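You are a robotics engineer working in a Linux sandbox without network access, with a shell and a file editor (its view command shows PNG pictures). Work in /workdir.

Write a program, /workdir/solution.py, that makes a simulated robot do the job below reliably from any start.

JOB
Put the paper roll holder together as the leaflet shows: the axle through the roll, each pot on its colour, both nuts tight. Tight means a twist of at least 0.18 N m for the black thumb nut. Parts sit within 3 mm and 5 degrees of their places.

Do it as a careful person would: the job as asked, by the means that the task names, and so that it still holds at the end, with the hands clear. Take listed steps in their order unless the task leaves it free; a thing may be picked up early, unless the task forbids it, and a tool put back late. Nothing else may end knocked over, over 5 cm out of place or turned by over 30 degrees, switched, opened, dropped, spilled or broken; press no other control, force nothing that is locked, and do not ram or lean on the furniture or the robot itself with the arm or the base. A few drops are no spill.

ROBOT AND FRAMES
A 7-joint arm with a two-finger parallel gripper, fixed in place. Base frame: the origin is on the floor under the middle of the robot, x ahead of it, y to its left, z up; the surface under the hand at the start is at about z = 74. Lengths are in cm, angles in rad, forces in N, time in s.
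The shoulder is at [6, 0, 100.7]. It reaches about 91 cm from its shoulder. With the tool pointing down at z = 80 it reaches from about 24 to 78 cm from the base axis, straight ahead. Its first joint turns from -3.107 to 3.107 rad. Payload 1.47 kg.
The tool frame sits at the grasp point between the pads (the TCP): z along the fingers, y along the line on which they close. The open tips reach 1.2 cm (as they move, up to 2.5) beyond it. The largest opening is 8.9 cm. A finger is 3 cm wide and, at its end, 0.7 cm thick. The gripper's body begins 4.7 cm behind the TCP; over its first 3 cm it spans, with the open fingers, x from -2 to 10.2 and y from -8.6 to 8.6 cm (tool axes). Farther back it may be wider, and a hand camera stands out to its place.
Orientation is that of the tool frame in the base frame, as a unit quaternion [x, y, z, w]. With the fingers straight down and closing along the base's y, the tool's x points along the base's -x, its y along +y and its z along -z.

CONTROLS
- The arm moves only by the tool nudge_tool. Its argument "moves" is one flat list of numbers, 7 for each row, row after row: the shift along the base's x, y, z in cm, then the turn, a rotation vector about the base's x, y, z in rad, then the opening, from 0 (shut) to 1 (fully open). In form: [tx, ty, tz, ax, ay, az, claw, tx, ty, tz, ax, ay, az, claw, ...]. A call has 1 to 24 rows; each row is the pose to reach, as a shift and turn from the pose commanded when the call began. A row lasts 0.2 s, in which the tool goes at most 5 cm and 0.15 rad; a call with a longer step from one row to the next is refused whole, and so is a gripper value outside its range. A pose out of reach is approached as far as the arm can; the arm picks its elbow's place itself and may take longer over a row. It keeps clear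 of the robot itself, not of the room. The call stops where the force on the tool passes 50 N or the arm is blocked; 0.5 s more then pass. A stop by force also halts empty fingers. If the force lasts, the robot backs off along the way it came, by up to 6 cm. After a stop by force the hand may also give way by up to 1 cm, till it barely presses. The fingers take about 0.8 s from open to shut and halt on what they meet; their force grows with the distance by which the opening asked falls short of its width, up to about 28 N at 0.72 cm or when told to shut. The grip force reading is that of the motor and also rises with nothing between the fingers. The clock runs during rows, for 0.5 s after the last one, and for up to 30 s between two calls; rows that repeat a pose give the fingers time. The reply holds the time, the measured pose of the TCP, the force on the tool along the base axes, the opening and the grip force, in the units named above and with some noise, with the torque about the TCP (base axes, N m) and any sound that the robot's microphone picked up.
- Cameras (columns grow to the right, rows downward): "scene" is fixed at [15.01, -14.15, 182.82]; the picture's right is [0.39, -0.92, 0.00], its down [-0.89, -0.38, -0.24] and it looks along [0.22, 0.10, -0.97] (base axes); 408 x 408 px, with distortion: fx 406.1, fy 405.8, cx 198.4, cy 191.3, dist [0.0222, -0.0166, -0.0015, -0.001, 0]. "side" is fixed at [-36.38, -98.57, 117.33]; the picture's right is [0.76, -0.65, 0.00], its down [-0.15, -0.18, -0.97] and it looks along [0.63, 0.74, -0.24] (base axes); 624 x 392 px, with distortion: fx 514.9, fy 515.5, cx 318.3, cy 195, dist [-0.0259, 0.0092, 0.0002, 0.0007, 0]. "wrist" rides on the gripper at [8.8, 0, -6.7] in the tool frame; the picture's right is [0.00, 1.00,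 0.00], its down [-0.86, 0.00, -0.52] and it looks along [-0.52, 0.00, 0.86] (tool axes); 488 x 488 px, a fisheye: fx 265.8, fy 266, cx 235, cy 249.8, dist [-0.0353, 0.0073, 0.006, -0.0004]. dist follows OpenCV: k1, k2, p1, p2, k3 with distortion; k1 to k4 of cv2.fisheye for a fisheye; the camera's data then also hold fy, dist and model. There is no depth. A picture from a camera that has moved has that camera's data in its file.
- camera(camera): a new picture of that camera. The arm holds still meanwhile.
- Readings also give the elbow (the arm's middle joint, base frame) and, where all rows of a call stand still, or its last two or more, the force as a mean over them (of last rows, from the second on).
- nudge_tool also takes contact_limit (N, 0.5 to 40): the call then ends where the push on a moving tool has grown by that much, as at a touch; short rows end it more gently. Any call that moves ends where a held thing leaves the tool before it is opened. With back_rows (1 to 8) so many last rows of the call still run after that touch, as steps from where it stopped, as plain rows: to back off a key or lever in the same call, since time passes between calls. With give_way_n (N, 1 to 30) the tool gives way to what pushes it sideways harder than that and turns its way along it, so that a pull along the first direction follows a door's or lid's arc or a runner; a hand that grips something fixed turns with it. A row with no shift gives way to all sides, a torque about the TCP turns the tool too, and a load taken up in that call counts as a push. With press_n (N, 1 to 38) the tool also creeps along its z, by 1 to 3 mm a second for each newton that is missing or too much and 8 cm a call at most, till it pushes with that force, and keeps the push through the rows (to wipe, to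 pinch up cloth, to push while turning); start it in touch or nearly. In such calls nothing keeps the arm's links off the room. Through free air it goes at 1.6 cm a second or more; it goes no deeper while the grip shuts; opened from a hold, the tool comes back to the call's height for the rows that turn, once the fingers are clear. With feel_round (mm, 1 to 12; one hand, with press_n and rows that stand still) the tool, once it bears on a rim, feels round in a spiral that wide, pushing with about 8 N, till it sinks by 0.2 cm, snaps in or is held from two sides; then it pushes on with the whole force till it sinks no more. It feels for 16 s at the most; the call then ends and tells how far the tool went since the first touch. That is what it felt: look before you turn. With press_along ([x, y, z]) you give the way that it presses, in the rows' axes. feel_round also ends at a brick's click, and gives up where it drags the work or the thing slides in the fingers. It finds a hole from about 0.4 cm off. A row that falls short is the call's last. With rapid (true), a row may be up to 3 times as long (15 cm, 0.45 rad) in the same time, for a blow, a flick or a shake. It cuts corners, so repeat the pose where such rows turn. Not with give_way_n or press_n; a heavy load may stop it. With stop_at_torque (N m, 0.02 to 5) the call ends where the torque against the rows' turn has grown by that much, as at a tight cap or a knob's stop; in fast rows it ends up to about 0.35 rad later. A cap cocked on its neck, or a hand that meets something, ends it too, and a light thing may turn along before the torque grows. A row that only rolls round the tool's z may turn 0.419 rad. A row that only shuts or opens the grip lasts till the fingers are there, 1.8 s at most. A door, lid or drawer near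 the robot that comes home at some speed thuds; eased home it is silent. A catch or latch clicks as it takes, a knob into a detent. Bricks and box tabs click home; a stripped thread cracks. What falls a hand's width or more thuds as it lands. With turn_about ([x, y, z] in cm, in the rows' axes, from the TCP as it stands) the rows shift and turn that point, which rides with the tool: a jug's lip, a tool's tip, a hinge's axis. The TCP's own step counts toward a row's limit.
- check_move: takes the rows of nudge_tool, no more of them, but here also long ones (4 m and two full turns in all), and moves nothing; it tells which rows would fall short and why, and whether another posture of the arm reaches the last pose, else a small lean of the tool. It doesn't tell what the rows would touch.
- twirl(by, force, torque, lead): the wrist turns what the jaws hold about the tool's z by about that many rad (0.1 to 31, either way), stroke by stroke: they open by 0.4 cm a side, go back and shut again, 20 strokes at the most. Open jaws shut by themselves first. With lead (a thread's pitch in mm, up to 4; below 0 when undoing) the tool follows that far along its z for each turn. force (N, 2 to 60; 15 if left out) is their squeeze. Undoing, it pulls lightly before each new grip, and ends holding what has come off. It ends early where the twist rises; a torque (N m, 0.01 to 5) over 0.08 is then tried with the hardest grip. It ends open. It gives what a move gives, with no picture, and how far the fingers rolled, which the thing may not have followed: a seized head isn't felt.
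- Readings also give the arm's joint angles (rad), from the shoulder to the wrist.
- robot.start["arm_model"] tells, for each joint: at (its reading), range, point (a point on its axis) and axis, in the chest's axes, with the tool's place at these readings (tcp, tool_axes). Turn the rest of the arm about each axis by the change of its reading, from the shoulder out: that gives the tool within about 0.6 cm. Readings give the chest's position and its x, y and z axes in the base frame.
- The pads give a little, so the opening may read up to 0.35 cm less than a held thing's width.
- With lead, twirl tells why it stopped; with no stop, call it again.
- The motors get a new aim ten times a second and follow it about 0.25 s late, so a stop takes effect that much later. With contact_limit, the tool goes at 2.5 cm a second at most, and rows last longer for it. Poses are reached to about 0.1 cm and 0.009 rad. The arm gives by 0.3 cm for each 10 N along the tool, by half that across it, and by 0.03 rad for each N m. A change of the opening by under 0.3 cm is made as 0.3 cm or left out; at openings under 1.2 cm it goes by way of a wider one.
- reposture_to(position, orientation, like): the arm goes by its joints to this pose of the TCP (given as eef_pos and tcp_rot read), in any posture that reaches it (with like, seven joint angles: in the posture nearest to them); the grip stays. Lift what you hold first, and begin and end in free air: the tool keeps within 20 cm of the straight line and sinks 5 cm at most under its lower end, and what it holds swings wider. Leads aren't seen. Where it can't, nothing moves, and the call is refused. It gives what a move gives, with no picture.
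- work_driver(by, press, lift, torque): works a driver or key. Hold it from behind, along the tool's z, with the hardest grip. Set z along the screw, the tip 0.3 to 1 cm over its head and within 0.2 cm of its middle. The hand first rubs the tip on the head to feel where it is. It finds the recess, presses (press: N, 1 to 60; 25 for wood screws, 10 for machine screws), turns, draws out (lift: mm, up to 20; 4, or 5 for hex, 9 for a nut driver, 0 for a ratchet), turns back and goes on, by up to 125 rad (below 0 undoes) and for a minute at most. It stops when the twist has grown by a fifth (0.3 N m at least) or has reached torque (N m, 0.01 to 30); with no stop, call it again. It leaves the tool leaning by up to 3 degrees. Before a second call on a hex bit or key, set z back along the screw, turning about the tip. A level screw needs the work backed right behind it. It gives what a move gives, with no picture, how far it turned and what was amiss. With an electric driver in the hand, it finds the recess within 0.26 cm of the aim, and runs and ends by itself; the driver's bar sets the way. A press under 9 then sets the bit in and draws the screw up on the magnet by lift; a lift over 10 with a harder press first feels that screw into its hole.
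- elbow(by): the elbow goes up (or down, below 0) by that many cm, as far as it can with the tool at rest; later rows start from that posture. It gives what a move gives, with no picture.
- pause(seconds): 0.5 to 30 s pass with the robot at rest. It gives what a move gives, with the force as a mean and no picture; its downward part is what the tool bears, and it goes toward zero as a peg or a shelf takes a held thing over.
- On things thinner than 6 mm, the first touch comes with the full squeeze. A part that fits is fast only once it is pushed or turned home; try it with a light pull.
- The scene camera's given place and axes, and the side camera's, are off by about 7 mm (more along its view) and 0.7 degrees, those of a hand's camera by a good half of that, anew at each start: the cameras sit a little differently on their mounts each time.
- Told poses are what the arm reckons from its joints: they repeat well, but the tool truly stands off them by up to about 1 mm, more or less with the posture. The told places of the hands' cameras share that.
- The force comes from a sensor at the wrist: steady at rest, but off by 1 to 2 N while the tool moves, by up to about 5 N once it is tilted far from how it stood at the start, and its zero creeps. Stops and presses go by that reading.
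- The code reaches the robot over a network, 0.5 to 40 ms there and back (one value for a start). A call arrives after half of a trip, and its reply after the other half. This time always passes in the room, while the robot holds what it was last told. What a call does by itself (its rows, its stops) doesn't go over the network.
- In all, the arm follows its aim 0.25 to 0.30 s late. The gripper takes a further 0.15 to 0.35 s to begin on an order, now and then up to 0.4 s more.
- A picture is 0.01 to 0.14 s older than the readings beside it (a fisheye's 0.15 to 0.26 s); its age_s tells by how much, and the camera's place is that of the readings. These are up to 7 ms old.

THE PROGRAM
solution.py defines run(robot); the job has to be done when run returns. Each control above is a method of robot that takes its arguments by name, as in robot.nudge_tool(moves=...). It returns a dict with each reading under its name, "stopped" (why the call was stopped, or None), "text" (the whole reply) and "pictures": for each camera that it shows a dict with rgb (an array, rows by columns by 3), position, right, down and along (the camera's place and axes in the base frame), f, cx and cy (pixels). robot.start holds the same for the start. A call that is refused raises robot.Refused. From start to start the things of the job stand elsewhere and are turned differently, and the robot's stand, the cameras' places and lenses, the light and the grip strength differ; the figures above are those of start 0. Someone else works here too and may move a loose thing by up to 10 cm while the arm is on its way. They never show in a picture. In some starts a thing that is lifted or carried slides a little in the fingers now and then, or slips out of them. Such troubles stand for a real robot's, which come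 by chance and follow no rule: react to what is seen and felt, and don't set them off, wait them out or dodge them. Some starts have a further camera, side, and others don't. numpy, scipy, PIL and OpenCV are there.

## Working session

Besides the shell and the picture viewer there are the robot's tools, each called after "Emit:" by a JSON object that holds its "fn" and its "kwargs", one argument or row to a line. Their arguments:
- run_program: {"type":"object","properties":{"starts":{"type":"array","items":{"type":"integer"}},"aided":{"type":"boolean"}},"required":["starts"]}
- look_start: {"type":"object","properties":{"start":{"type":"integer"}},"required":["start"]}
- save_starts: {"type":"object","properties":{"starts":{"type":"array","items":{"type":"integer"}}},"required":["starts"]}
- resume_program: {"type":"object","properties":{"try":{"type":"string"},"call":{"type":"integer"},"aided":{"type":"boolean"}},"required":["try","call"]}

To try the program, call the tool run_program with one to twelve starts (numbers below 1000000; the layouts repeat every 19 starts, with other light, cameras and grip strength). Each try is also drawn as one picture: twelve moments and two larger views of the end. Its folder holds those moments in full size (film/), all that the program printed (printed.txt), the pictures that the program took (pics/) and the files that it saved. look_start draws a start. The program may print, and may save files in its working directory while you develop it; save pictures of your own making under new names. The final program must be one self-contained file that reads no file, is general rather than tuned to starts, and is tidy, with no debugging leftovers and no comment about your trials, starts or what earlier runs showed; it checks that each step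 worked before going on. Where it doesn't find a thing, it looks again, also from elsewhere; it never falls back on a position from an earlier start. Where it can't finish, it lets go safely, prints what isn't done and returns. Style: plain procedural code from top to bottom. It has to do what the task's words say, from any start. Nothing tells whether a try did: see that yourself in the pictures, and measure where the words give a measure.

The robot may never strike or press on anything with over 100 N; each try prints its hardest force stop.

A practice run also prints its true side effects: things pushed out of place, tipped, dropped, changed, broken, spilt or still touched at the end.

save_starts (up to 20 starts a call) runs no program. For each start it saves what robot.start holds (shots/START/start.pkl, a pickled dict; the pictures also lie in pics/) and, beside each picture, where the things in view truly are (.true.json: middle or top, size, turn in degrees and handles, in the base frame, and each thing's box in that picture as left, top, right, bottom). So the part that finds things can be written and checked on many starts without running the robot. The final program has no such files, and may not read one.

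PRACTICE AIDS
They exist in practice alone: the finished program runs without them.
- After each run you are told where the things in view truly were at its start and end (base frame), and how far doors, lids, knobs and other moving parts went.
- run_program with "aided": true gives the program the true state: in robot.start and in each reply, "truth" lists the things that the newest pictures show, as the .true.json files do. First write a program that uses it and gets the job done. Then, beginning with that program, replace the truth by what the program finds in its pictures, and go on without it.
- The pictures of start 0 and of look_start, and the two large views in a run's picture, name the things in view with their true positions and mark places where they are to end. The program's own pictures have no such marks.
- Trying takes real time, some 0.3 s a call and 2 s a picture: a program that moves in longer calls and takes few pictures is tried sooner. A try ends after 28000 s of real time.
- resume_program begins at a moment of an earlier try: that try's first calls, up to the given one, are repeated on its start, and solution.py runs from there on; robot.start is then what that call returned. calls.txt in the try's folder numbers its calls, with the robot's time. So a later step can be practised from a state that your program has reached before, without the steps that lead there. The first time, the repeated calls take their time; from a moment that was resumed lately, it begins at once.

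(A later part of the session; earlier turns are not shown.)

```bash
cd /workdir; cat src/s1_base.py src/s2_*.py
```

```text
"""Puts the paper roll holder together: pots, cheeks, roll on its axle, guide bar, thumb nuts.

Lengths are in cm, angles in rad, and a pose is a 4 x 4 matrix in the robot's base frame.
Each thing has a small model. It is found by its colour in the hand camera's pictures and
then measured by fitting the model's edges to the edges in the pictures.
"""
from contextlib import suppress
from functools import lru_cache
from itertools import islice, product

import cv2
import numpy as np
from scipy.spatial import ConvexHull
from scipy.spatial.transform import Rotation

X, Y, Z = np.eye(3)
PI = np.pi

# The kit. Places on the base are counted from the middle of its top.
BASE_THICK, BOARD_THICK = 2.3, 1.8
RECESS_X = {"red": -10.5, "yellow": -3.5, "green": 3.5, "blue": 10.5}
RECESS_Y, RECESS_DEPTH = 7.6, 1.0
SLOT_X, SLOT_DEPTH, BOARD_SLOT_DEPTH = 12.0, 1.5, 1.2
STUD_X, STUD_Y, STUD_HEIGHT, WASHER = 12.6, -8.8, 2.0, 0.08
POT_RADIUS, POT_HEIGHT = 2.5, 5.6
CHEEK_THICK, CHEEK_WIDTH, CHEEK_HEIGHT, NOTCH_DEPTH = 1.6, 5.6, 8.6, 3.0
ROLL_RADIUS, CORE_RADIUS, ROLL_LENGTH = 2.8, 1.0, 21.0
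AXLE_RADIUS, AXLE_LENGTH = 0.8, 23.8
BAR_LENGTH, BAR_WIDTH, BAR_THICK = 28.0, 2.2, 1.0
NUT_RADIUS, NUT_HEIGHT, NUT_PITCH, NUT_TRAVEL = 1.38, 1.3, 0.1, 0.6

POTS = [colour + " pot" for colour in RECESS_X]
CHEEKS = ["first cheek", "second cheek"]
NUTS = ["first nut", "second nut"]
SUPPORTS = ["base", "roll board", "parts board"]
PAINTS = ["red", "yellow", "green", "blue", "teal", "wood", "white", "dark", "edge"]

# The robot, and the table's height until it has been measured.
TABLE = 74.0
FULL_OPENING = 8.9
TIP_GIVE = 0.07
SHOULDER = np.array([6.0, 0.0, 100.7])
CAMERA_POST = np.array([-8.3, 17.5])
WRIST_BEHIND = 24.7

state = {}      # the robot, its last reading, the pose and opening last asked for, and so on
places = {}     # name -> pose of each thing that is known and not in the hand
held = {}       # name -> pose in the tool frame of what the hand carries


class Stuck(Exception):
    """A step cannot go on."""


# ---------------------------------------------------------------- poses

def shift(x=0.0, y=0.0, z=0.0):
    pose = np.eye(4)
    pose[:3, 3] = x, y, z
    return pose


def turn(vector):
    """The pose that turns by a rotation vector."""
    pose = np.eye(4)
    pose[:3, :3] = cv2.Rodrigues(np.array(vector, float))[0]
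    return pose


def turn_of(pose):
    return Rotation.from_matrix(pose[:3, :3]).as_rotvec()


def moved(pose, step, spin=(0, 0, 0)):
    """The pose shifted, and turned about its own origin, in the axes of its parent frame."""
    result = turn(spin) @ pose
    result[:3, 3] = pose[:3, 3] + step
    return result


def between(start, end, share):
    return moved(start, share * (end - start)[:3, 3], share * turn_of(end @ inverse(start)))


def inverse(pose):
    return np.linalg.inv(pose)


def carry(pose, points):
    return np.asarray(points, float) @ pose[:3, :3].T + pose[:3, 3]


def length(vectors):
    return np.linalg.norm(vectors, axis=-1)


def unit(vectors):
    return vectors / (length(vectors)[..., None] + 1e-12)


def wrap(angle):
    return (angle + PI) % (2 * PI) - PI


def heading(vector):
    return np.arctan2(vector[1], vector[0])


def bearing(pose):
    return heading(pose[:3, 3] - SHOULDER)


def gap(one, other):
    return length((one - other)[:3, 3])


def tool_down(yaw, tilt=0.0):
    """Fingers down with the camera towards yaw; a tilt swings the fingers that way too."""
    return turn(yaw * Z) @ turn(PI * X) @ turn(tilt * Y)


# ---------------------------------------------------------------- models
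# An edge sample is a row: point, tangent, the normals of its two faces, sort, paint.
# A sharp edge shows wherever one of its faces does, a round one only in the outline,
# and a rough one serves only to bring the model near. A mouth must be darker inside.

ROUGH, ROUND, SHARP, MOUTH = range(4)


def circle(radius, x=0.0, y=0.0, corners=36):
    angles = np.arange(corners) * 2 * PI / corners
    return np.c_[x + radius * np.cos(angles), y + radius * np.sin(angles)]


def rectangle(along, across, x=0.0, y=0.0):
    return np.array([(-1, -1), (1, -1), (1, 1), (-1, 1)]) * (along / 2, across / 2) + (x, y)


def edge(start, end, one, other, spacing, sort=SHARP, paint=None):
    start, end = np.array(start, float), np.array(end, float)
    count = max(1, round(length(end - start) / spacing))
    points = start + (np.arange(count)[:, None] + 0.5) / count * (end - start)
    rest = np.r_[unit(end - start), one, other, sort, PAINTS.index(paint) if paint else -1]
    return np.c_[points, np.tile(rest, (count, 1))]


def sides(profile):
    """Start, end and outward normal of each side of an anticlockwise profile."""
    ends = np.roll(profile, -1, axis=0)
    return [(a, b, unit(np.array([b[1] - a[1], a[0] - b[0], 0]))) for a, b in zip(profile, ends)]


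def rim(profile, z, spacing, up=1.0, inward=0.0, sort=SHARP):
    """The rim of an opening in a flat face, seen from the side that up and inward point to."""
    return np.vstack([edge((*a, z), (*b, z), up * Z - inward * out, up * Z - inward * out, spacing, sort)
                      for a, b, out in sides(profile)])


def patch(profile, z, paint):
    """The outline of a flat patch of paint."""
    return np.vstack([edge((*a, z), (*b, z), Z + 0.1 * out, 0.1 * out - Z, 1.0, ROUGH, paint)
                      for a, b, out in sides(profile)])


def placed(edges, frame):
    directions = edges[:, 3:12].reshape(-1, 3) @ frame[:3, :3].T
    return np.c_[carry(frame, edges[:, :3]), directions.reshape(-1, 9), edges[:, 12:]]


def planes_of(corners):
    return np.unique(ConvexHull(corners).equations.round(4), axis=0)


def prism(profile, low, high, paint, spacing, frame=np.eye(4), more=()):
    """The model of a convex prism along z, with further edges, all turned by frame."""
    walls = sides(profile)
    edges, sort = list(more), SHARP if len(walls) < 9 else ROUND
    for (a, b, out), before in zip(walls, walls[-1:] + walls):
        edges.append(edge((*a, high), (*b, high), Z, out, spacing, SHARP, paint))
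        edges.append(edge((*a, low), (*b, low), -Z, out, spacing, SHARP, paint))
        edges.append(edge((*a, low), (*a, high), before[2], out, spacing, sort, paint))
    edges = placed(np.vstack(edges), frame)
    corners = carry(frame, [(*corner, z) for corner in profile for z in (low, high)])
    cloud = np.vstack([corners, edges[:, :3]])
    cloud = cloud[np.unique((cloud / 0.6).round(), axis=0, return_index=True)[1]]
    return {"edges": edges, "solids": [planes_of(corners)], "corners": corners, "cloud": cloud,
            "paint": paint, "radius": length(corners).max()}


def cylinder(radius, height, chamfers, paint, spacing, frame=np.eye(4), more=()):
    """The model of a cylinder along z with a chamfer at each end, of which only the outline counts."""
    walls, more = sides(circle(1.0, corners=48 if radius > 1 else 24)), list(more)
    for (side, chamfer), (a, b, out) in product(zip((-1, 1), chamfers), walls):
        slope = unit(out + side * Z)
        for size, back, face in ((radius, chamfer, out), (radius - chamfer, 0, side * Z)):
            z = side * (height / 2 - back)
            more.append(edge((*size * a, z), (*size * b, z), slope, face, spacing, ROUND, paint))
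    model = prism(circle(radius, corners=len(walls)), -height / 2, height / 2, paint, spacing, frame, more)
    model["edges"] = model["edges"][model["edges"][:, 12] != SHARP]
    return model


def base_model():
    more = []
    for colour, x in RECESS_X.items():
        disc = circle(2.19, x, RECESS_Y)
        more += [rim(circle(2.55, x, RECESS_Y), 0, 0.5), patch(disc, -0.9, colour),
                 rim(disc, -0.9, 0.5, 0.2, 0.9)]
    for side in (-1, 1):
        more += [rim(rectangle(1.63, 5.63, side * SLOT_X), 0, 0.35),
                 rim(circle(0.92, side * STUD_X, STUD_Y, 24), WASHER, 0.5)]
    model = prism(rectangle(32, 23), -BASE_THICK, 0, "wood", 0.9, more=more)
    model["edges"][model["edges"][:, 2] < -1.1, 12] = ROUGH
    for side in (-1, 1):
        stud = prism(circle(0.3, side * STUD_X, STUD_Y, 8), 0, STUD_HEIGHT, None, 1.0)
        model["solids"] += stud["solids"]
    return model


def cheek_model():
    """Its notch opens upwards and to +x. The short edges count thrice, as they tell its height in the fingers."""
    top, face, back = CHEEK_HEIGHT / 2, CHEEK_THICK / 2, -0.15
    half = [(CHEEK_WIDTH / 2, -top), (CHEEK_WIDTH / 2, top - 0.8), (2.2, top)]
    profile = np.array(half + [(-y, z) for y, z in half[::-1]])
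    model = prism(profile, -face, face, "teal", 0.3, turn(2 * PI / 3 * unit(X + Y + Z)))
    x, y, z = model["edges"][:, :3].T
    floor = top - NOTCH_DEPTH
    notch = [edge((back, -1.2, top), (back, 1.2, top), Z, Z, 0.15),
             edge((face, -0.84, floor), (face, 0.84, floor), X, X, 0.2)]
    for side in (-1, 1):
        notch += [edge((back, side * 1.2, top), (face, side * 1.2, top), Z, Z, 0.15),
                  edge((face, side * 0.84, floor), (face, side * 0.84, top - 0.85), X, X, 0.2)]
    short = model["edges"][abs(model["edges"][:, 3]) > 0.9]
    model["edges"] = np.vstack([model["edges"][~((x > 0) & (abs(y) < 1.3) & (z > 0))], short, short] + notch)
    return model


def make_models():
    mouth = [rim(circle(2.2, corners=80), POT_HEIGHT / 2, 0.5, sort=MOUTH)]
    core = [rim(circle(CORE_RADIUS)[::side], side * ROLL_LENGTH / 2, 0.5, side, sort=MOUTH) for side in (-1, 1)]
    holes = [rim(circle(0.36, x, 0, 16), side * BAR_THICK / 2, 0.5, side)
             for x in (-STUD_X, STUD_X) for side in (-1, 1)]
    bore = [rim(circle(0.35, corners=12)[::side], side * NUT_HEIGHT / 2, 0.5, side, sort=MOUTH) for side in (-1, 1)]
    board = prism(rectangle(30, 25), -BOARD_THICK, 0, "wood", 1.0)
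    wedge = np.array([(-9.65, 0), (9.65, 0), (0, 26.5)])
    models = {
        "base": base_model(), "roll board": board, "parts board": board,
        "leaflet": prism(wedge, -21, 21, "white", 1.0, turn(PI / 2 * X)),
        "roll": prism(circle(ROLL_RADIUS, corners=48), -ROLL_LENGTH / 2, ROLL_LENGTH / 2, "white", 0.5,
                      turn(PI / 2 * Y), core),
        "axle": cylinder(AXLE_RADIUS, AXLE_LENGTH, (0.2, 0.2), "wood", 0.3, turn(PI / 2 * Y)),
        "bar": prism(rectangle(BAR_LENGTH, BAR_WIDTH), -BAR_THICK / 2, BAR_THICK / 2, "teal", 0.4, more=holes),
    }
    front = models["leaflet"]["edges"][models["leaflet"]["edges"][:, 0] < 0.01]
    models["leaflet"].update(edges=front, cloud=front[:, :3])
    for colour in RECESS_X:
        models[colour + " pot"] = cylinder(POT_RADIUS, POT_HEIGHT, (0.2, 0.03), colour, 0.3, more=mouth)
    for cheek, nut in zip(CHEEKS, NUTS):
        models[cheek] = cheek_model()
        models[nut] = cylinder(NUT_RADIUS, NUT_HEIGHT, (0.1, 0.1), "dark", 0.2, more=bore)
    return models


MODELS = make_models()


def kind_of(name):
    return name.split()[-1]


def round_axis(name):
    return {"pot": Z, "nut": Z, "roll": X, "axle": X}.get(kind_of(name))


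@lru_cache(maxsize=None)
def symmetries(name):
    """The turns that leave a thing as it was; those about a round thing's axis come in steps."""
    halves = [0 * X] + {"roll": [Z], "axle": [Z], "bar": [X, Y, Z]}.get(kind_of(name), [])
    spins = [0 * X] if round_axis(name) is None else [step * PI / 12 * round_axis(name) for step in range(24)]
    return np.array([turn(PI * half) @ turn(spin) for half in halves for spin in spins])


def tip_reach(opening):
    """How far the finger tips reach beyond the TCP at an opening."""
    return np.sqrt(5.5 ** 2 - (3.5465 - (FULL_OPENING - opening) / 2) ** 2) - 3.004


@lru_cache(maxsize=None)
def hand_parts(opening):
    """Surface points of the hand's convex parts in the tool frame; the finger blades come first."""
    inner, tip = opening / 2, tip_reach(opening)
    elbow = max(inner + 4.2, 6.3)
    finger = [((-1.5, 1.5, inner, inner + 0.7, tip), (-1.5, 1.5, inner, inner + 1.3, tip - 3.9), 0.5),
              ((-1.5, 1.5, inner, inner + 1.6, tip - 3.9), (-1.5, 1.5, inner, inner + 3.3, tip - 5.8), 0.9),
              ((-1.5, 1.5, inner, inner + 3.3, tip - 5.8), (-1.5, 1.5, 1.0, elbow, -6.5), 1.2),
              ((-1.5, 1.5, 1.0, elbow, -6.5), (-1.5, 1.5, 1.0, elbow, -8.5), 1.5)]
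    body = [((-2.7, 2.7, -5.3, 5.3, -4.7), (-3.75, 3.75, -4.5, 4.5, -15.0), 1.4),
            ((7.2, 10.2, -1.7, 1.7, -5.3), (7.2, 11.8, -1.7, 1.7, -8.2), 1.0),
            ((3.0, 11.8, -1.7, 1.7, -8.2), (3.0, 11.0, -1.7, 1.7, -12.0), 1.8),
            ((-5.6, -3.0, -2.0, 2.0, -7.5), (-5.6, -3.0, -2.0, 2.0, -12.5), 1.8),
            ((-4.0, 4.0, -4.0, 4.0, -15.0), (-4.5, 4.5, -4.5, 4.5, -29.0), 3.0)]
    parts = []
    for (front, back, spacing), side in list(product(finger, (1, -1))) + list(product(body, (1,))):
        sizes = (front[1] - front[0], back[3] - back[2], front[4] - back[4])
        grid = np.array(list(product(*[np.linspace(0, 1, 2 + int(abs(size) / spacing)) for size in sizes])))
        a, b, c = grid[((grid == 0) | (grid == 1)).any(axis=1)].T
        x0, x1, y0, y1, z = (np.array(front) + c[:, None] * (np.array(back) - front)).T
        parts.append(np.c_[x0 + a * (x1 - x0), side * (y0 + b * (y1 - y0)), z])
    return parts


def hand_cloud(opening):
    return np.vstack(hand_parts(round(min(opening, FULL_OPENING), 1)))


def distance_to(name, pose, points):
    """Distance of each point from a thing; below zero inside it, and rather too small than too great."""
    local = carry(inverse(pose), points)
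    corners = MODELS[name]["corners"]
    rough = np.maximum(local - corners.max(axis=0), corners.min(axis=0) - local).max(axis=1)
    near = rough < 4
    if near.any():
        rough[near] = np.min([(local[near] @ planes[:, :3].T + planes[:, 3]).max(axis=1)
                              for planes in MODELS[name]["solids"]], axis=0)
    return rough


def clearance(points, but=()):
    """The least distance from the points to the table and the known things; the leaflet counts as nearer."""
    least = points[:, 2].min() - state["table"]
    low = points[points[:, 2] < state["table"] + 16]
    for name, pose in places.items():
        if name == "leaflet":
            least = min(least, distance_to(name, pose, points).min() - 0.7)
        elif name not in but and len(low):
            least = min(least, distance_to(name, pose, low).min())
    return least


# ---------------------------------------------------------------- the arm

def arm_at(joints):
    """Each joint's place and axis, and the tool's pose, at these joint angles."""
    model, chain = state["arm"], state["chest"]
    points, axes = [], []
    for point, axis, angle, start in zip(model["point"], model["axis"], joints, model["at"]):
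        points.append(chain[:3, :3] @ point + chain[:3, 3])
        axes.append(chain[:3, :3] @ axis)
        joint = turn(np.multiply(axis, angle - start))
        joint[:3, 3] = point - joint[:3, :3] @ point
        chain = chain @ joint
    tool = shift(*model["tcp"])
    tool[:3, :3] = np.transpose(model["tool_axes"])
    return np.array(points), np.array(axes), chain @ tool


def solve_arm(pose, joints):
    """Joint angles near the given ones, with the same third one, that give a tool pose; or None."""
    joints = np.array(joints, float)
    for _ in range(30):
        points, axes, tool = arm_at(joints)
        error = np.r_[(pose - tool)[:3, 3] / 30, turn_of(pose @ inverse(tool))]
        if abs(error).max() < 1e-3:
            return joints
        jacobian = np.vstack([np.cross(axes, tool[:3, 3] - points).T / 30, axes.T])
        jacobian[:, 2] = 0
        step = np.linalg.solve(jacobian.T @ jacobian + 1e-3 * np.eye(7), jacobian.T @ error)
        joints += step * min(1, 0.5 / abs(step).max())
    return None


def within_reach(pose):
    wrist = carry(pose, -WRIST_BEHIND * Z)
    far_enough = length((wrist - SHOULDER)[:2]) > 17 and length(wrist[:2] - CAMERA_POST) > 14
    return far_enough and 21 < length(wrist - SHOULDER) < 71


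def posture_for(pose):
    """Joint angles for a tool pose, elbow up, off the joints' ends and the camera's post; or None."""
    if not within_reach(pose):
        return None
    spare = np.array([0.15, 0.15, 0.15, 0.04, 0.15, 0.15, 0.2])
    low, high = np.transpose(state["arm"]["range"]) + (spare, -spare)
    first = bearing(pose @ shift(z=-WRIST_BEHIND))
    for swivel in (0.0, -0.4, 0.4, -0.8, 0.8):
        joints = solve_arm(pose, [first, 0.2, swivel, 1.6, 0.0, 1.2, first - heading(pose[:3, 1]) - PI / 2])
        if joints is None:
            return None
        joints[6] = wrap(joints[6])
        if length(arm_at(joints)[0][3, :2] - CAMERA_POST) > 13:
            return joints if (joints > low).all() and (joints < high).all() else None
    return None


def tool_pose():
    """The tool's pose as last measured."""
    pose = shift(*state["reading"]["eef_pos"])
    pose[:3, :3] = Rotation.from_quat(state["reading"]["tcp_rot"]).as_matrix()
    return pose


def command(control, aim, **arguments):
    """Runs one of the robot's controls; aim is where it should leave the tool, if that is known."""
    reading = getattr(state["robot"], control)(**arguments)
    state["reading"] = reading
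    state["aim"] = tool_pose()
    if aim is not None and not reading["stopped"] and gap(aim, state["aim"]) < 0.6:
        state["aim"] = aim
    if held and "left the tool" in (reading["stopped"] or ""):
        state["reading"] = state["robot"].pause(seconds=1.0)
        raise Stuck("the %s slipped out of the fingers" % next(iter(held)))
    return reading["stopped"]


def follow(poses, **options):
    """Sends one row for each tool pose; gives why the robot stopped, or None."""
    start, rows = state["aim"], []
    for pose in poses:
        rows += [*(pose - start)[:3, 3], *turn_of(pose @ inverse(start)), state["opening"] / FULL_OPENING]
    return command("nudge_tool", poses[-1], moves=[float(value) for value in rows], **options)


def move(pose, step=3.0, **options):
    """Moves the tool in a straight line, step cm a row; gives why the robot stopped, or None."""
    start = state["aim"]
    count = int(max(gap(pose, start) / step, length(turn_of(pose @ inverse(start))) / 0.12)) + 1
    poses = [between(start, pose, (row + 1) / count) for row in range(count)]
    for first in range(0, count, 24):
        stopped = follow(poses[first:first + 24], **options)
        if stopped:
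            return stopped
    return None


def move_by(step, rate=3.0, **options):
    return move(moved(state["aim"], step), rate, **options)


def set_opening(opening):
    """Opens or shuts the fingers; gives the opening that they then have."""
    state["opening"] = float(np.clip(opening, 0, FULL_OPENING))
    follow([state["aim"]] * 2)
    return state["reading"]["opening"]


def room_at(pose, but=()):
    """Clearance of the hand and its load with the tool at a pose."""
    clouds = [hand_cloud(state["reading"]["opening"])]
    clouds += [carry(grip, MODELS[name]["cloud"]) for name, grip in held.items()]
    return clearance(carry(pose, np.vstack(clouds)), but)


def room_along(start, end):
    """Clearance along a straight move, which may be as tight as it likes next to its start."""
    count = int(gap(start, end) / 1.5) + 1
    allowed = max(0.0, 1.5 - room_at(start))
    return min(room_at(between(start, end, share)) + allowed for share in np.linspace(0, 1, count + 1)[1:])


def lifted(pose, height, pull):
    """The pose raised until hand and load are height above the table, and drawn in towards the robot."""
    clouds = [hand_cloud(state["reading"]["opening"])]
    clouds += [carry(grip, MODELS[name]["cloud"]) for name, grip in held.items()]
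    rise = max(0.0, state["table"] + height - carry(pose, np.vstack(clouds))[:, 2].min())
    outward = (pose[:3, 3] - SHOULDER) * (1, 1, 0)
    return moved(pose, rise * Z - unit(outward) * min(pull, max(0.0, length(outward) - 38)))


def way_up(pose, height, pull):
    """The upper end of a free straight way up from a pose, and the joints there; None if there is none."""
    for aside in (0 * X, X, -X, Y, -Y) if height > 12 else (0 * X,):
        via = moved(lifted(pose, height, pull), 4 * aside)
        if room_at(via) > 1.4 and room_along(pose, via) > 1.2:
            joints = solve_arm(via, state["reading"]["joint angles"]) if pose is state["aim"] else None
            joints = posture_for(via) if joints is None else joints
            return None if joints is None or (pull and not within_reach(via)) else (via, joints)
    return None


def find_way(goal):
    """The lowest free way to a pose: up, across by the joints, and down. None if there is none.

    Under a load there stays room for it to slide down in the fingers. After a way has failed, high ones come first.
    """
    heights, slide = ((5.6, 8, 10.6, 12.8, 15, 19, 30), 1.7) if held else ((12, 19, 30), 0.0)
    ways = sorted(product(heights, (0, 8, 16, 28), (0, 8, 16, 28)),
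                  key=lambda way: way[0] + 0.6 * (way[1] + way[2]) + 20 * (state["balked"] and way[0] < 15))
    legs = {}
    for height, *pulls in ways:
        for end, (pose, pull) in enumerate(zip((state["aim"], goal), pulls)):
            if (end, height, pull) not in legs:
                legs[end, height, pull] = way_up(pose, height, pull)
        first, last = legs[0, height, pulls[0]], legs[1, height, pulls[1]]
        if first and last:
            count = int(abs((last[1] - first[1]) * (3, 3, 2, 3, 1, 1, 0.8)).max() / 0.1) + 2
            poses = (arm_at(joints)[2] for joints in np.linspace(first[1], last[1], count))
            if all(room_at(moved(pose, -slide * Z)) > 1.4 for pose in poses):
                return first, last
    return None


def swing(pose, joints):
    """Goes to a pose by the joints, or straight if the robot refuses that."""
    try:
        return command("reposture_to", pose, position=pose[:3, 3].tolist(), like=joints.tolist(),
                       orientation=Rotation.from_matrix(pose[:3, :3]).as_quat().tolist())
    except state["robot"].Refused:
        return move(pose)


def travel(goal):
    """Takes the tool to a pose in free air; tells whether it got there.

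    A load goes slowly and in short stretches, so that it is not flung far if it slips,
    and the hand rises and gives up if the load brushes against something.
    """
    step, stretch = (2.0, 0.14) if held else (3.0, 0.55)
    for _ in range(3):
        way = find_way(goal)
        if way is None:
            return False
        (start, first), (end, last) = way
        state["balked"] = True
        if gap(start, state["aim"]) > 0.3 and move(start, step):
            return False
        if abs(first - state["reading"]["joint angles"]).max() < 0.4:
            break
    count = int(abs((last - first) * (1, 1, 1, 1, 0.5, 0.5, 0.2)).max() / stretch) + 1
    for joints in np.linspace(first, last, count + 1)[1:-1]:
        force = np.array(state["reading"]["contact_force"])
        if swing(arm_at(joints)[2], joints) or (held and length(state["reading"]["contact_force"] - force) > 4):
            move_by(4 * Z, 1.0)
            return False
    if swing(end, last) or (gap(end, goal) > 0.01 and move(goal, step)):
        return False
    state["balked"] = gap(tool_pose(), goal) > 0.6
    return not state["balked"]


def begin(robot):
    chest = shift(*robot.start["chest position"])
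    chest[:3, :3] = np.transpose(robot.start["chest axes"])
    state.update(robot=robot, reading=robot.start, arm=robot.start["arm_model"], chest=chest,
                 opening=FULL_OPENING, table=TABLE, mount=np.eye(4), calibrated=False, casts=[], balked=False,
                 mounted=[], holes=[], misses=[], homes={}, threaded=False, hangs=0, tight=[])
    state["aim"] = tool_pose()
    state["eye"] = inverse(tool_pose()) @ camera_pose(robot.start["pictures"]["wrist"])
```

```bash
cd /workdir; cat src/s3_*.py src/s4_*.py
```

```text
# ---------------------------------------------------------------- pictures

def camera_pose(picture):
    """A camera's pose as the robot tells it."""
    pose = shift(*picture["position"])
    pose[:3, :3] = np.transpose([picture["right"], picture["down"], picture["along"]])
    return pose


def camera_of(view):
    """The hand camera's pose for a picture, with the measured error of its mount taken out."""
    return view["told"] @ state["mount"]


def project(view, points):
    """Pixels of points in the hand camera's fisheye picture."""
    camera = camera_of(view)
    local = (points - camera[:3, 3]) @ camera[:3, :3]
    radius = np.hypot(local[..., 0], local[..., 1]) + 1e-9
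    angle = np.minimum(np.arctan2(radius, local[..., 2]), 1.4)
    scale = angle * np.polyval(view["lens"], angle * angle) / radius
    return local[..., :2] * scale[..., None] * view["focal"] + view["centre"]


def sample(image, pixels):
    """An image's values between its pixels; zero outside it."""
    flat = pixels.reshape(-1, 2)
    grid = np.resize(flat, (len(flat) // 1024 + 1, 1024, 2)).astype(np.float32)
    values = cv2.remap(image, grid, None, cv2.INTER_LINEAR)
    return values.reshape(-1, *image.shape[2:])[:len(flat)].reshape(*pixels.shape[:-1], *image.shape[2:])


def ramp(values, zero, one):
    return np.clip((values - zero) / (one - zero), 0, 1)


def paint_maps(view, rgb):
    """For each paint, how well each pixel matches it, after taking out the colour cast."""
    free = view["free"] > 0.5
    soft = cv2.GaussianBlur(rgb, (0, 0), 0.8) + 1
    pixels = soft[free & (soft.max(axis=2) > 40) & (soft.max(axis=2) < 240)][::5]
    chroma, cast = np.log(pixels / pixels.mean(axis=1, keepdims=True)), np.zeros(3)
    for tolerance in (0.3, 0.15):
        grey = np.ptp(chroma - cast, axis=1) < tolerance
        if grey.sum() > 100:
            cast = np.median(chroma[grey], axis=0)
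    state["casts"].append(cast)
    gain = np.exp(-np.median(state["casts"], axis=0)).astype(np.float32)
    hue, strength, light = cv2.split(cv2.cvtColor(soft * gain, cv2.COLOR_RGB2HSV))
    hue = (hue + 60) % 360 - 60
    strength *= ramp(light, 6, 16)

    def band(low, high, least):
        return (ramp(hue, low - 3, low + 3) * ramp(hue, high + 3, high - 3)
                * ramp(strength, least - 0.06, least + 0.06))

    yellow = band(34, 72, 0.38) * ramp(strength + 0.02 * (hue - 40), 0.58, 0.7)
    greyness = ramp(strength, 0.3, 0.16)
    level = np.log(light + 8)
    size = int(np.clip(2.2 * view["focal"][0] / max(camera_of(view)[2, 3] - state["table"], 8), 7, 61)) | 1
    hollow = cv2.morphologyEx(level, cv2.MORPH_BLACKHAT, np.ones((size, size)))
    disc, small = [cv2.getStructuringElement(cv2.MORPH_ELLIPSE, (width, width)) for width in (size, size // 2 + 2 | 1)]
    ring = small - cv2.erode(small, None, borderValue=0)
    bores = cv2.dilate(ramp(cv2.erode(level, ring) - level, 0.05, 0.3), disc) * greyness
    dark = np.maximum(bores, ramp(hollow, 0.08, 0.5) * np.maximum(greyness, ramp(light, 45, 25)))
    wood = band(19, 62, 0.2) * (1 - yellow)
    white = ramp(strength, 0.24, 0.14) * ramp(light / np.percentile(light[free], 97), 0.5, 0.75)
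    white = cv2.morphologyEx(cv2.erode(white, np.ones((3, 3))), cv2.MORPH_CLOSE, np.ones((2 * size + 1,) * 2))
    slope = np.hypot(*[length(cv2.Sobel(np.log(soft + 12), -1, *order)) for order in ((1, 0), (0, 1))])
    maps = [band(-25, 17, 0.33), yellow, band(80, 148, 0.32), band(207, 255, 0.32), band(150, 200, 0.28), wood,
            white, dark, ramp(slope / np.median(slope[free]), 2.0, 6.0)]
    return {paint: image.astype(np.float32) for paint, image in zip(PAINTS, maps)}


def make_view(picture, tool, opening):
    told = camera_pose(picture)
    told[:3, 3] = carry(tool, state["eye"][:3, 3])
    view = {"told": told, "tool": tool, "lens": np.r_[picture["dist"][::-1], 1],
            "focal": np.array([picture["f"], picture["fy"]]), "centre": np.array([picture["cx"], picture["cy"]])}
    rgb = picture["rgb"].astype(np.float32)
    rows, columns = np.indices(rgb.shape[:2])
    free = np.hypot(columns - picture["cx"], rows - picture["cy"]) < 0.97 * picture["f"]
    free = (free & (rows < picture["cy"] + 0.57 * picture["f"])).astype(np.uint8)
    for part in hand_parts(round(opening, 1))[:8]:
        hull = cv2.convexHull(project(view, carry(tool, part)).astype(np.int32))
        cv2.fillConvexPoly(free, hull, 0)
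    margin = 7 if state["calibrated"] else 41
    view["free"] = cv2.erode(free, np.ones((margin, margin)), borderValue=1).astype(np.float32)
    view["free"][:3], view["free"][:, :3], view["free"][:, -3:] = 0, 0, 0
    view["paints"] = paint_maps(view, rgb)
    view["image"] = cv2.GaussianBlur(np.sqrt(rgb + 10), (0, 0), 0.6)
    view["grain"] = np.median(length(np.diff(view["image"], axis=1))[view["free"][:, 1:] > 0]) + 0.02
    return view


def take_view():
    """A picture of the hand camera, once the arm has come to rest."""
    state["reading"] = state["robot"].pause(seconds=0.5)
    picture = state["robot"].camera(camera="wrist")["pictures"]["wrist"]
    return make_view(picture, tool_pose(), state["reading"]["opening"])


def known_in(view):
    """Poses of the things on the table and in the hand when a picture was taken."""
    return {**places, **{name: view["tool"] @ grip for name, grip in held.items()}}


def unhidden(eye, points, things, but):
    """Which points none of the things hides from an eye."""
    seen, sights = np.ones(len(points), bool), points - eye
    for name, pose in things.items():
        centre = pose[:3, 3] - eye
        share = np.clip(sights @ centre / (sights * sights).sum(axis=1), 0, 1)
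        near = seen & (length(share[:, None] * sights - centre) < MODELS[name]["radius"])
        if name in but or not near.any():
            continue
        planes = MODELS[name]["solids"][0]
        start = planes[:, :3] @ carry(inverse(pose), eye) + planes[:, 3] + (0.2 if name in SUPPORTS else -0.05)
        rate = sights[near] @ pose[:3, :3] @ planes[:, :3].T + 1e-9
        cross = -start / rate
        seen[near] = (np.where(rate < 0, cross, 0).max(axis=1).clip(0)
                      > np.where(rate > 0, cross, 1).min(axis=1).clip(None, 1))
    return seen


def in_sight(view, points, but):
    """Which points show in a picture, as far as the hand and the other known things tell."""
    seen = sample(view["free"], project(view, points)) > 0.99
    seen[seen] = unhidden(camera_of(view)[:3, 3], points[seen], known_in(view), but)
    return seen


def edges_in(view, name, pose, by_paint):
    """The model's edge samples that show in a picture, with their pixels and outward pixel normals."""
    edges = MODELS[name]["edges"].copy()
    sights = carry(inverse(pose), camera_of(view)[:3, 3]) - edges[:, :3]
    one, other = (sights * edges[:, 6:9]).sum(axis=1) > 0, (sights * edges[:, 9:12]).sum(axis=1) > 0
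    if by_paint:
        edges = edges[(one != other) & (edges[:, 13] >= 0)]
    else:
        edges = edges[((edges[:, 12] >= SHARP) & (one | other)) | ((edges[:, 12] == ROUND) & (one != other))]
    edges = placed(edges, pose)
    edges = edges[in_sight(view, edges[:, :3], [name])]
    points = edges[:, :3]
    pixels = project(view, points)
    along = unit(project(view, points + 0.01 * edges[:, 3:6]) - pixels)
    normals = along[:, ::-1] * (1, -1)
    outward = project(view, points + 0.01 * (edges[:, 6:9] + edges[:, 9:12])) - pixels
    normals *= np.where(((outward * normals).sum(axis=1) < 0) | (edges[:, 12] == MOUTH), -1, 1)[:, None]
    return edges, pixels, normals


def peaks(response, offsets, reach):
    """For each row the offset and the height of its best peak, nearer ones being preferred."""
    before, middle, after = response[:, :-2], response[:, 1:-1], response[:, 2:]
    tops = middle * (middle >= before) * (middle >= after)
    best = np.arange(len(tops)), (tops * np.exp(-(offsets[1:-1] / reach) ** 2)).argmax(axis=1)
    bend = np.minimum(before[best] - 2 * middle[best] + after[best], -1e-9)
    fraction = np.clip(0.5 * (before[best] - after[best]) / bend, -1, 1)
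    return offsets[1:-1][best[1]] + fraction * (offsets[1] - offsets[0]), tops[best]


def paint_steps(view, edges, pixels, normals, reach):
    """Where along each normal the thing's paint ends, and how clearly."""
    offsets = np.arange(-14, 15) * max(reach / 9, 0.5)
    lines = pixels[:, None] + offsets[:, None] * normals[:, None]
    profile = np.zeros(lines.shape[:2])
    for paint in np.unique(edges[:, 13]):
        profile[edges[:, 13] == paint] = sample(view["paints"][PAINTS[int(paint)]], lines[edges[:, 13] == paint])
    sums = np.cumsum(profile, axis=1)
    response = (2 * sums[:, 4:-4] - sums[:, :-8] - sums[:, 8:]) / 4
    free = sample(view["free"], lines) > 0.99
    response *= free[:, 2:-6] & free[:, 7:-1]
    offset, height = peaks(response, offsets[4:-4] + (offsets[1] - offsets[0]) / 2, 1.5 * reach)
    return offset, ramp(height, 0.15, 0.6)


def picture_steps(view, edges, pixels, normals, reach):
    """Where along each normal the picture has an edge, and how clearly."""
    offsets = np.arange(-reach - 1.5, reach + 1.6, 0.375)
    lines = pixels[:, None] + offsets[:, None] * normals[:, None]
    along = (normals[:, ::-1] * (1, -1))[:, None]
    profile = sum(sample(view["image"], lines + side * along) for side in (-1.5, -0.5, 0.5, 1.5)) / 4
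    steps = profile[:, 4:] - profile[:, :-4]
    steps[edges[:, 12] == MOUTH] = steps[edges[:, 12] == MOUTH].clip(0)
    offset, height = peaks(length(steps), offsets[2:-2], reach)
    return offset, ramp(height / view["grain"], 1.5, 4.0)


def pixels_per_cm(view, pose):
    return view["focal"][0] / max(gap(camera_of(view), pose), 8)


def constraints(view, name, pose, reach, by_paint):
    """Edge points, how a shift of each moves it across its edge in pixels, the offsets found and weights."""
    edges, pixels, normals = edges_in(view, name, pose, by_paint)
    points = edges[:, :3]
    offset, clear = (paint_steps if by_paint else picture_steps)(view, edges, pixels, normals, reach)
    slopes = np.stack([((project(view, points + 0.01 * axis) - pixels) * normals).sum(axis=1) * 100
                       for axis in (X, Y, Z)], axis=1)
    scale = max(0.4, reach / (2 if by_paint else 3.5))
    return points, slopes, offset, clear / (1 + (offset / scale) ** 2) / (2.5 * scale) ** 2


def stages(view, name, pose, rough):
    """The reach in pixels of each round of a fit, and whether it goes by paint; rough is the doubt in cm."""
    scale = pixels_per_cm(view, pose)
    by_paint = rough >= 1 and kind_of(name) not in ("nut", "axle")
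    coarse = [(max(3.0, share * rough * scale), by_paint) for share in (1, 1, 0.6, 0.35, 0.2) if share * rough > 0.25]
    return coarse + [(max(reach, cm * scale), False) for reach, cm in ((3, 0.25), (2, 0.15), (1.5, 0.1), (1.5, 0.07))]


def fit(name, guess, views, doubt, rough, frame=np.eye(4)):
    """The pose near a guess at which a model's edges best match the pictures.

    doubt tells how far the guess may be off: three shifts and three turns, in the axes of frame.
    """
    axes = np.kron(np.eye(2), frame[:3, :3])
    prior = axes @ np.diag(1 / np.square(doubt)) @ axes.T
    pose = guess
    for rounds in zip(*[stages(view, name, guess, rough) for view in views]):
        matrix = prior + np.diag([2.0] * 3 + [2.0 * MODELS[name]["radius"] ** 2] * 3)
        pull = prior @ np.r_[(guess - pose)[:3, 3], turn_of(guess @ inverse(pose))]
        for view, (reach, by_paint) in zip(views, rounds):
            points, slopes, offset, weight = constraints(view, name, pose, reach, by_paint)
            rows = np.c_[slopes, np.cross(points - pose[:3, 3], slopes)]
            matrix += rows.T @ (weight[:, None] * rows)
            pull += rows.T @ (weight * offset)
        step = np.linalg.solve(matrix, pull)
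        pose = moved(pose, step[:3], step[3:])
    return pose


def nut_likeness(name, pose, views):
    """How clearly the pictures show a nut's dark bore in its grey face, or its dark outline; its face may glare."""
    bores, rims = [0.0], [0.0]
    for view in views:
        sight = unit(carry(inverse(pose), camera_of(view)[:3, 3]))[2]
        rings = np.vstack([circle(radius, corners=12) for radius in (0.2, 0.75)])
        rings = carry(pose, np.c_[rings, np.full(24, np.sign(sight) * NUT_HEIGHT / 2)])
        if abs(sight) > 0.3 and in_sight(view, rings, [name]).all():
            bore, face = sample(view["image"], project(view, rings)).reshape(2, 12, 3)
            grey = ramp(np.ptp(face.mean(axis=0)) / face.mean(), 0.25, 0.15)
            bores.append(grey * (face.sum(axis=1).min() / np.percentile(bore.sum(axis=1), 25) - 1))
        edges, pixels, normals = edges_in(view, name, pose, True)
        reach = max(2.2, 0.18 * pixels_per_cm(view, pose))
        outer, inner = [sample(view["image"], pixels + way * reach * normals).sum(axis=1) for way in (1, -1)]
        rims += list(outer / (inner + 1e-6) - 1)
    return max(ramp(max(bores), 0.05, 0.25), ramp(np.percentile(rims, 35), 0.02, 0.14))


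def likeness(name, pose, views):
    """How far the colours inside its outline bear out that a thing is at a pose."""
    if name in NUTS and len(views) > 1:
        return nut_likeness(name, pose, views)
    if name in NUTS + ["base", "axle", "roll"]:
        return 1.0
    cloud, painted = MODELS[name]["cloud"], [0.0]
    inside = carry(pose, 0.7 * cloud[::len(cloud) // 40 + 1] + 0.3 * cloud.mean(axis=0))
    for view in views:
        pixels = project(view, inside[in_sight(view, inside, [name])])
        painted += list(sample(view["paints"][MODELS[name]["paint"]], pixels))
    return ramp(np.mean(painted), 0.1, 0.55)


def agreement(name, pose, views):
    """The share of a model's edges that the pictures bear out, and their number less those they don't."""
    good, count = 0.0, 0
    for view in views:
        near = max(0.9, 0.07 * pixels_per_cm(view, pose))
        edges, pixels, normals = edges_in(view, name, pose, False)
        offset, clear = picture_steps(view, edges, pixels, normals, 1.5 * near)
        good += (clear * ramp(abs(offset), 1.5 * near, 0.5 * near)).sum()
        count += len(edges)
    good *= likeness(name, pose, views)
    return good / max(count, 36 * len(views)), good - 0.45 * count


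def calibrate(views, rough, height_doubt=1.0):
    """Fits the base and the error of the camera's mount together, and with them the table's height."""
    first = places["base"]
    slack = np.zeros((len(views), 3))
    prior = 1 / np.square([3, 3, height_doubt, 0.002, 0.002, 0.1] + [0.7] * 3 + [0.012] * 3 + [0.03] * slack.size)
    for rounds in zip(*[stages(view, "base", first, rough) for view in views]):
        base = places["base"]
        matrix = np.diag(prior)
        pull = prior * np.r_[(first - base)[:3, 3], turn_of(first @ inverse(base)),
                             -state["mount"][:3, 3], -turn_of(state["mount"]), -slack.ravel()]
        for index, (view, (reach, by_paint)) in enumerate(zip(views, rounds)):
            points, slopes, offset, weight = constraints(view, "base", moved(base, slack[index]), reach, by_paint)
            camera = camera_of(view)
            rows = np.zeros((len(points), len(prior)))
            rows[:, :12] = np.c_[slopes, np.cross(points - base[:3, 3], slopes), -slopes @ view["told"][:3, :3],
                                 -np.cross(points - camera[:3, 3], slopes) @ view["told"][:3, :3]]
            rows[:, 12 + 3 * index:15 + 3 * index] = slopes
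            matrix += rows.T @ (weight[:, None] * rows)
            pull += rows.T @ (weight * offset)
        step = np.linalg.solve(matrix, pull)
        places["base"] = moved(base, step[:3], step[3:6])
        state["mount"] = moved(state["mount"], step[6:9], step[9:12])
        slack += step[12:].reshape(-1, 3)
    state["table"] = places["base"][2, 3] - BASE_THICK


# ---------------------------------------------------------------- finding things

LEVEL = (3, 3, 0.01, 0.001, 0.001, 0.3)     # doubts for a fit: the thing lies flat at a known height,
FLAT = (3, 3, 0.5, 0.001, 0.001, 0.3)       # at some height,
FREE = (3, 3, 1.0, 0.5, 0.5, 0.5)           # or it may lie in any way
GOOD = 0.48                                 # the share of its edges that a thing must show


def level_at(points):
    """The height of the table, or of the board that lies on it, under each point."""
    levels = np.full(len(points), state["table"])
    for name in SUPPORTS:
        if name in places:
            local = carry(inverse(places[name]), points)
            levels[(abs(local[:, :2]) < MODELS[name]["corners"].max(axis=0)[:2]).all(axis=1)] = places[name][2, 3]
    return levels


def rests(name):
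    """The usual ways in which a thing lies on a surface at z = 0, each with the turn after which it repeats."""
    on_side, on_face = turn(PI / 2 * X), turn(PI / 2 * Y)
    return {
        "base": [(shift(z=BASE_THICK), 2 * PI)],
        "board": [(shift(z=BOARD_THICK), PI)],
        "leaflet": [(shift(), 2 * PI)],
        "pot": [(shift(z=POT_HEIGHT / 2), 0), (shift(z=POT_RADIUS) @ on_side, PI)],
        "cheek": [(shift(z=CHEEK_HEIGHT / 2 - BOARD_SLOT_DEPTH), PI),
                  (shift(z=CHEEK_THICK / 2) @ on_face, PI), (shift(z=CHEEK_WIDTH / 2) @ on_side, PI)],
        "roll": [(shift(z=ROLL_RADIUS - 0.6), PI), (shift(z=ROLL_RADIUS), PI)],
        "axle": [(shift(z=AXLE_RADIUS + 1), PI), (shift(z=AXLE_RADIUS), PI)],
        "bar": [(shift(z=BAR_THICK / 2 + 0.8), PI), (shift(z=BAR_THICK / 2), PI)],
        "nut": [(shift(z=NUT_HEIGHT / 2), 0), (shift(z=NUT_RADIUS) @ on_side, PI)],
    }[kind_of(name)]


def probes(name, rest):
    """Groups of points round a resting thing, each with a paint and a weight: above 0 where it should show."""
    model = MODELS[name]
    cloud = carry(rest, model["cloud"])
    cloud = cloud[np.random.default_rng(0).permutation(len(cloud))[:30]]
    corners = carry(rest, model["corners"])
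    middle, half = (corners.max(axis=0) + corners.min(axis=0)) / 2, np.ptp(corners, axis=0) / 2
    inside = middle + (cloud - middle) * (1 - np.clip(half / 4, 0.3, 1.0) / half)
    footprint = corners[ConvexHull(corners[:, :2]).vertices, :2]
    border = np.vstack([edge((*a, 0), (*b, 0), out, out, 0.2) for a, b, out in sides(footprint)])
    border = border[np.linspace(0, len(border), 24, endpoint=False).astype(int)]
    outline = border[:, :3] + Z * middle[2]
    outside = outline + 1.2 * border[:, 6:9]
    if name == "leaflet":
        inside, outside = [cloud + (cloud - cloud.mean(axis=0)) * share for share in (-0.1, 0.15)]
    groups = [(inside, model["paint"], 1.0), (outside, model["paint"], -0.7)]
    if name == "base":
        groups += [(carry(rest, np.c_[circle(1.2, x, RECESS_Y, 4), np.full(4, -0.5)]), colour, 0.5)
                   for colour, x in RECESS_X.items()]
    if kind_of(name) == "nut":
        groups += [(outline, "edge", 0.7), (outside, "edge", -0.5)]
    if name == "axle":
        groups = [(inside, "wood", 0.5), (outline, "edge", 1.0), (outside, "edge", -0.5)]
    return middle, half, groups


def paint_at(views, paint, points, least=False):
    """The paint at points: its mean, or its least, over the pictures that show them."""
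    values, seen = [], []
    for view in views:
        pixels = project(view, points)
        values.append(sample(view["paints"][paint], pixels))
        seen.append(sample(view["free"], pixels) > 0.5)
    values, seen = np.array(values), np.array(seen)
    if least:
        return np.where(seen.any(axis=0), np.where(seen, values, 1).min(axis=0), 0.4)
    return ((values * seen).sum(axis=0) + 0.06) / (seen.sum(axis=0) + 0.2)


def taken(name, points):
    """Which points cannot be a thing's middle, as they lie in another known thing."""
    result = (points[:, 2] < level_at(points) + 0.1) & (name not in SUPPORTS + ["leaflet"])
    for other, pose in places.items():
        if other != name and (other in SUPPORTS) == (name in SUPPORTS) and {name, other} != {"axle", "roll"}:
            result |= distance_to(other, pose, points) < (6 if name in SUPPORTS else 0.3)
    return result


def sweep(name, views, centre, radius, count):
    """The resting poses within radius of a centre that best match the paints in the pictures."""
    model, found = MODELS[name], []
    for rest, period in rests(name):
        middle, half, groups = probes(name, rest)
        steps = np.clip(half[:2] / 3, 0.4, 1.2 if name in SUPPORTS else 2.0)
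        grid = np.stack(np.meshgrid(*[np.arange(-radius, radius, step) for step in steps], 0), axis=-1).reshape(-1, 3)
        grid = grid[length(grid) < radius]
        for yaw in np.arange(0, period + 1e-6, np.clip(1.6 * steps.min() / half[:2].max(), 0.05, PI / 6)):
            if name == "leaflet" and np.cos(yaw - bearing(shift(*centre))) < 0.6:
                continue
            spin = turn(yaw * Z)
            spots = carry(spin, grid) + centre
            spots[:, 2] = state["table"] if name in SUPPORTS + ["leaflet"] else level_at(spots)
            tests = spots[:, None] + carry(spin, groups[0][0][:3])
            spots = spots[paint_at(views, model["paint"], tests).mean(axis=1) > (0.12 if name in NUTS else 0.4)]
            spots = spots[~taken(name, spots + middle)]
            if len(spots):
                score = sum(weight * paint_at(views, paint, spots[:, None] + carry(spin, points),
                                              weight < 0 and name != "leaflet").mean(axis=1)
                            for points, paint, weight in groups)
                for _ in range(count):
                    best = score.argmax()
                    found.append((score[best], shift(*spots[best]) @ spin @ rest))
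                    score[length(spots - spots[best]) < 2.5] = -9
    poses = []
    for score, pose in sorted(found, key=lambda entry: -entry[0]):
        if score > 0.1 and len(poses) < count and all(gap(pose, other) > 0.6 * model["radius"] + 1 for other in poses):
            poses.append(pose)
    return poses


def other_ways(name, pose):
    """Poses at the same place from which to try again: the thing's rests, and leaning ones."""
    kind, at = kind_of(name), shift(*pose[:3, 3])
    if kind in ("pot", "nut"):
        return [at] + [at @ turn(yaw * Z) @ turn(lean * X) for lean, turns in ((PI / 2, 4), (PI / 4, 6))
                       for yaw in np.arange(turns) * (PI if lean > 1 else 2 * PI) / turns]
    if kind == "cheek":
        return [at @ turn(yaw * Z) @ turn(lean * Y) @ turn(roll * X) for yaw in np.arange(8) * PI / 4
                for lean in (0, 0.5, 1.1) for roll in (0, PI / 2) if lean or yaw < PI]
    if kind in ("roll", "axle", "bar"):
        return [pose @ turn(pitch * Y) @ turn(roll * X) for pitch in (-0.3, -0.12, 0.12, 0.3)
                for roll in ((0, PI / 4, PI / 2, -PI / 4) if kind == "bar" else (0,))]
    return []


def flips(name):
    """Half turns that leave a thing's outline almost as it was."""
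    return {"pot": [turn(PI * X)], "cheek": [turn(PI * axis) for axis in (X, Y, Z)]}.get(kind_of(name), [])


def clearest(views, name, pose):
    """The three nearest pictures that show a thing."""
    points = carry(pose, MODELS[name]["cloud"][::5])
    worth = [in_sight(view, points, [name]).mean() * pixels_per_cm(view, pose) for view in views]
    return [views[index] for index in np.argsort(worth)[::-1][:3]]


def best_fit(name, starts, views, doubt, rough, frame=np.eye(4)):
    """The best of the fits from several starts, with its share and merit."""
    fits = [fit(name, start, views, doubt, rough, frame) for start in starts]
    fits = [pose for pose in fits if not taken(name, pose[None, :3, 3])[0]]
    return max([(pose, *agreement(name, pose, views)) for pose in fits], key=lambda entry: entry[2],
               default=(None, 0.0, -np.inf))


def settled(name, pose):
    """The pose tipped into the nearest way of lying flat."""
    up, axis = pose[2, :3], round_axis(name)
    ups = [X, Y, Z, -X, -Y, -Z] if axis is None else [axis, -axis, unit(up - (up @ axis) * axis)]
    up = pose[:3, :3] @ max(ups, key=lambda direction: direction @ up)
    return moved(pose, 0, unit(np.cross(up, Z)) * np.arccos(min(up[2], 1)))


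def polish(name, starts, views, doubt, rough):
    """The best fit from the starts, tried again flipped and a little aside in case it took one edge for another."""
    best = best_fit(name, starts, views, doubt, rough)
    changes = [way * size * np.eye(6)[index] for index, size in enumerate((0.3, 0.3, 0.3, 0.2, 0.2))
               for way in (-1, 1) if doubt[index] > size]
    for rough in () if best[0] is None else (0.7, 0) if doubt == FREE else (0,):
        ways = [moved(best[0] @ flip, change[:3], change[3:])
                for flip in [np.eye(4)] + flips(name) for change in [np.zeros(6)] + changes]
        best = max(best, best_fit(name, ways, views, doubt, rough), key=lambda entry: entry[2])
    return best


def rather(plain, other, margin):
    """The plainer of two fits, unless the other is clearly better."""
    return other if other[1] > plain[1] + margin and other[2] > plain[2] else plain


def flat_fit(name, guess, views, rough):
    """The best fit of a thing lying flat, at the height of one of its rests if that does about as well."""
    starts = [settled(name, guess)]
    if name in NUTS:
        lying = shift(*guess[:2, 3], level_at(guess[None, :3, 3])[0] + NUT_HEIGHT / 2)
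        starts += [lying @ shift(*aside) for aside in [(0, 0), *circle(0.7, corners=5)]]
    flat = polish(name, starts, views, FLAT, rough)
    if flat[0] is None:
        return flat
    corners, starts = MODELS[name]["corners"], []
    sight = sum(unit((camera_of(view) - flat[0])[:3, 3]) for view in views)
    for rest, _ in rests(name):
        rise = level_at(flat[0][None, :3, 3])[0] + rest[2, 3] - flat[0][2, 3]
        same = abs(np.ptp(corners @ rest[2, :3]) - np.ptp(corners @ flat[0][2, :3])) < 0.2
        if same and abs(rise) < 1 + 0.1 * MODELS[name]["radius"]:
            starts += [moved(flat[0], rise * way) for way in (Z, sight / sight[2])]
    return rather(polish(name, starts, views, LEVEL, 0), flat, 0.12)


def refine(name, guess, views, enough=0.8):
    """The pose, share and merit of a thing near a guess; with less than enough, other ways to lie are tried."""
    rough = 0.7 if name in NUTS else 1.2
    if name == "leaflet":
        return best_fit(name, [fit(name, guess, views, (9, 9, 0.01, 0.001, 0.001, 0.5), 6)], views, LEVEL, 1.5)
    views = clearest(views, name, guess)
    if name in SUPPORTS:
        starts = [guess @ shift(*aside) for aside in ((0, 0), (-3, 0), (3, 0), (0, -3), (0, 3))]
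        return best_fit(name, starts, views, LEVEL, 2 * rough)
    flat = flat_fit(name, guess, views, rough)
    if flat[1] >= enough:
        return flat
    free = polish(name, [guess] + other_ways(name, guess), views, FREE, rough)
    if free[0] is None:
        return flat
    flat = max(flat, flat_fit(name, free[0], views, 0), key=lambda entry: entry[2])
    leaning = abs(free[0] - settled(name, free[0])).max() > (0.33 if name in NUTS else 0.12)
    return rather(flat, free, 0.06 if leaning else 0.2)


def oddness(name, pose):
    """How much it speaks against a nut at a pose that it floats, lies far from the boards or was missed there."""
    points = carry(pose, MODELS[name]["cloud"])
    away = min(distance_to(other, places[other], points).min() for other in SUPPORTS if other in places)
    return (0.3 * (abs((points[:, 2] - level_at(points)).min()) > 0.4) + 0.02 * max(0.0, away - 8)
            + 0.2 * sum(gap(pose, miss) < 2 for miss in state["misses"]))


def top_towards(name, pose, side):
    """The pose, or for a nut its turned-over twin if that has its top nearer to a side; its faces look alike."""
    return pose @ turn(PI * X) if name in NUTS and pose[:3, 2] @ side < 0 else pose


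def search(name, views, centre, radius, wanted=1):
    """The likeliest poses of a thing within radius of a centre, the best first."""
    starts = sweep(name, views, centre, radius, wanted + {"nut": 6, "axle": 8}.get(kind_of(name), 2))
    found = [refine(name, start, views, 0) for start in starts]
    if sum(share > 0.75 for _, share, _ in found) < wanted:
        found[:wanted + 1] = [refine(name, start, views) for start in starts[:wanted + 1]]
    found = [(share - (oddness(name, pose) if name in NUTS else 0), pose) for pose, share, _ in found if share > 0.35]
    poses = []
    for _, pose in sorted(found, key=lambda entry: -entry[0]):
        if all(gap(pose, other) > 1.5 for other in poses):
            poses.append(top_towards(name, pose, Z))
    return poses
```

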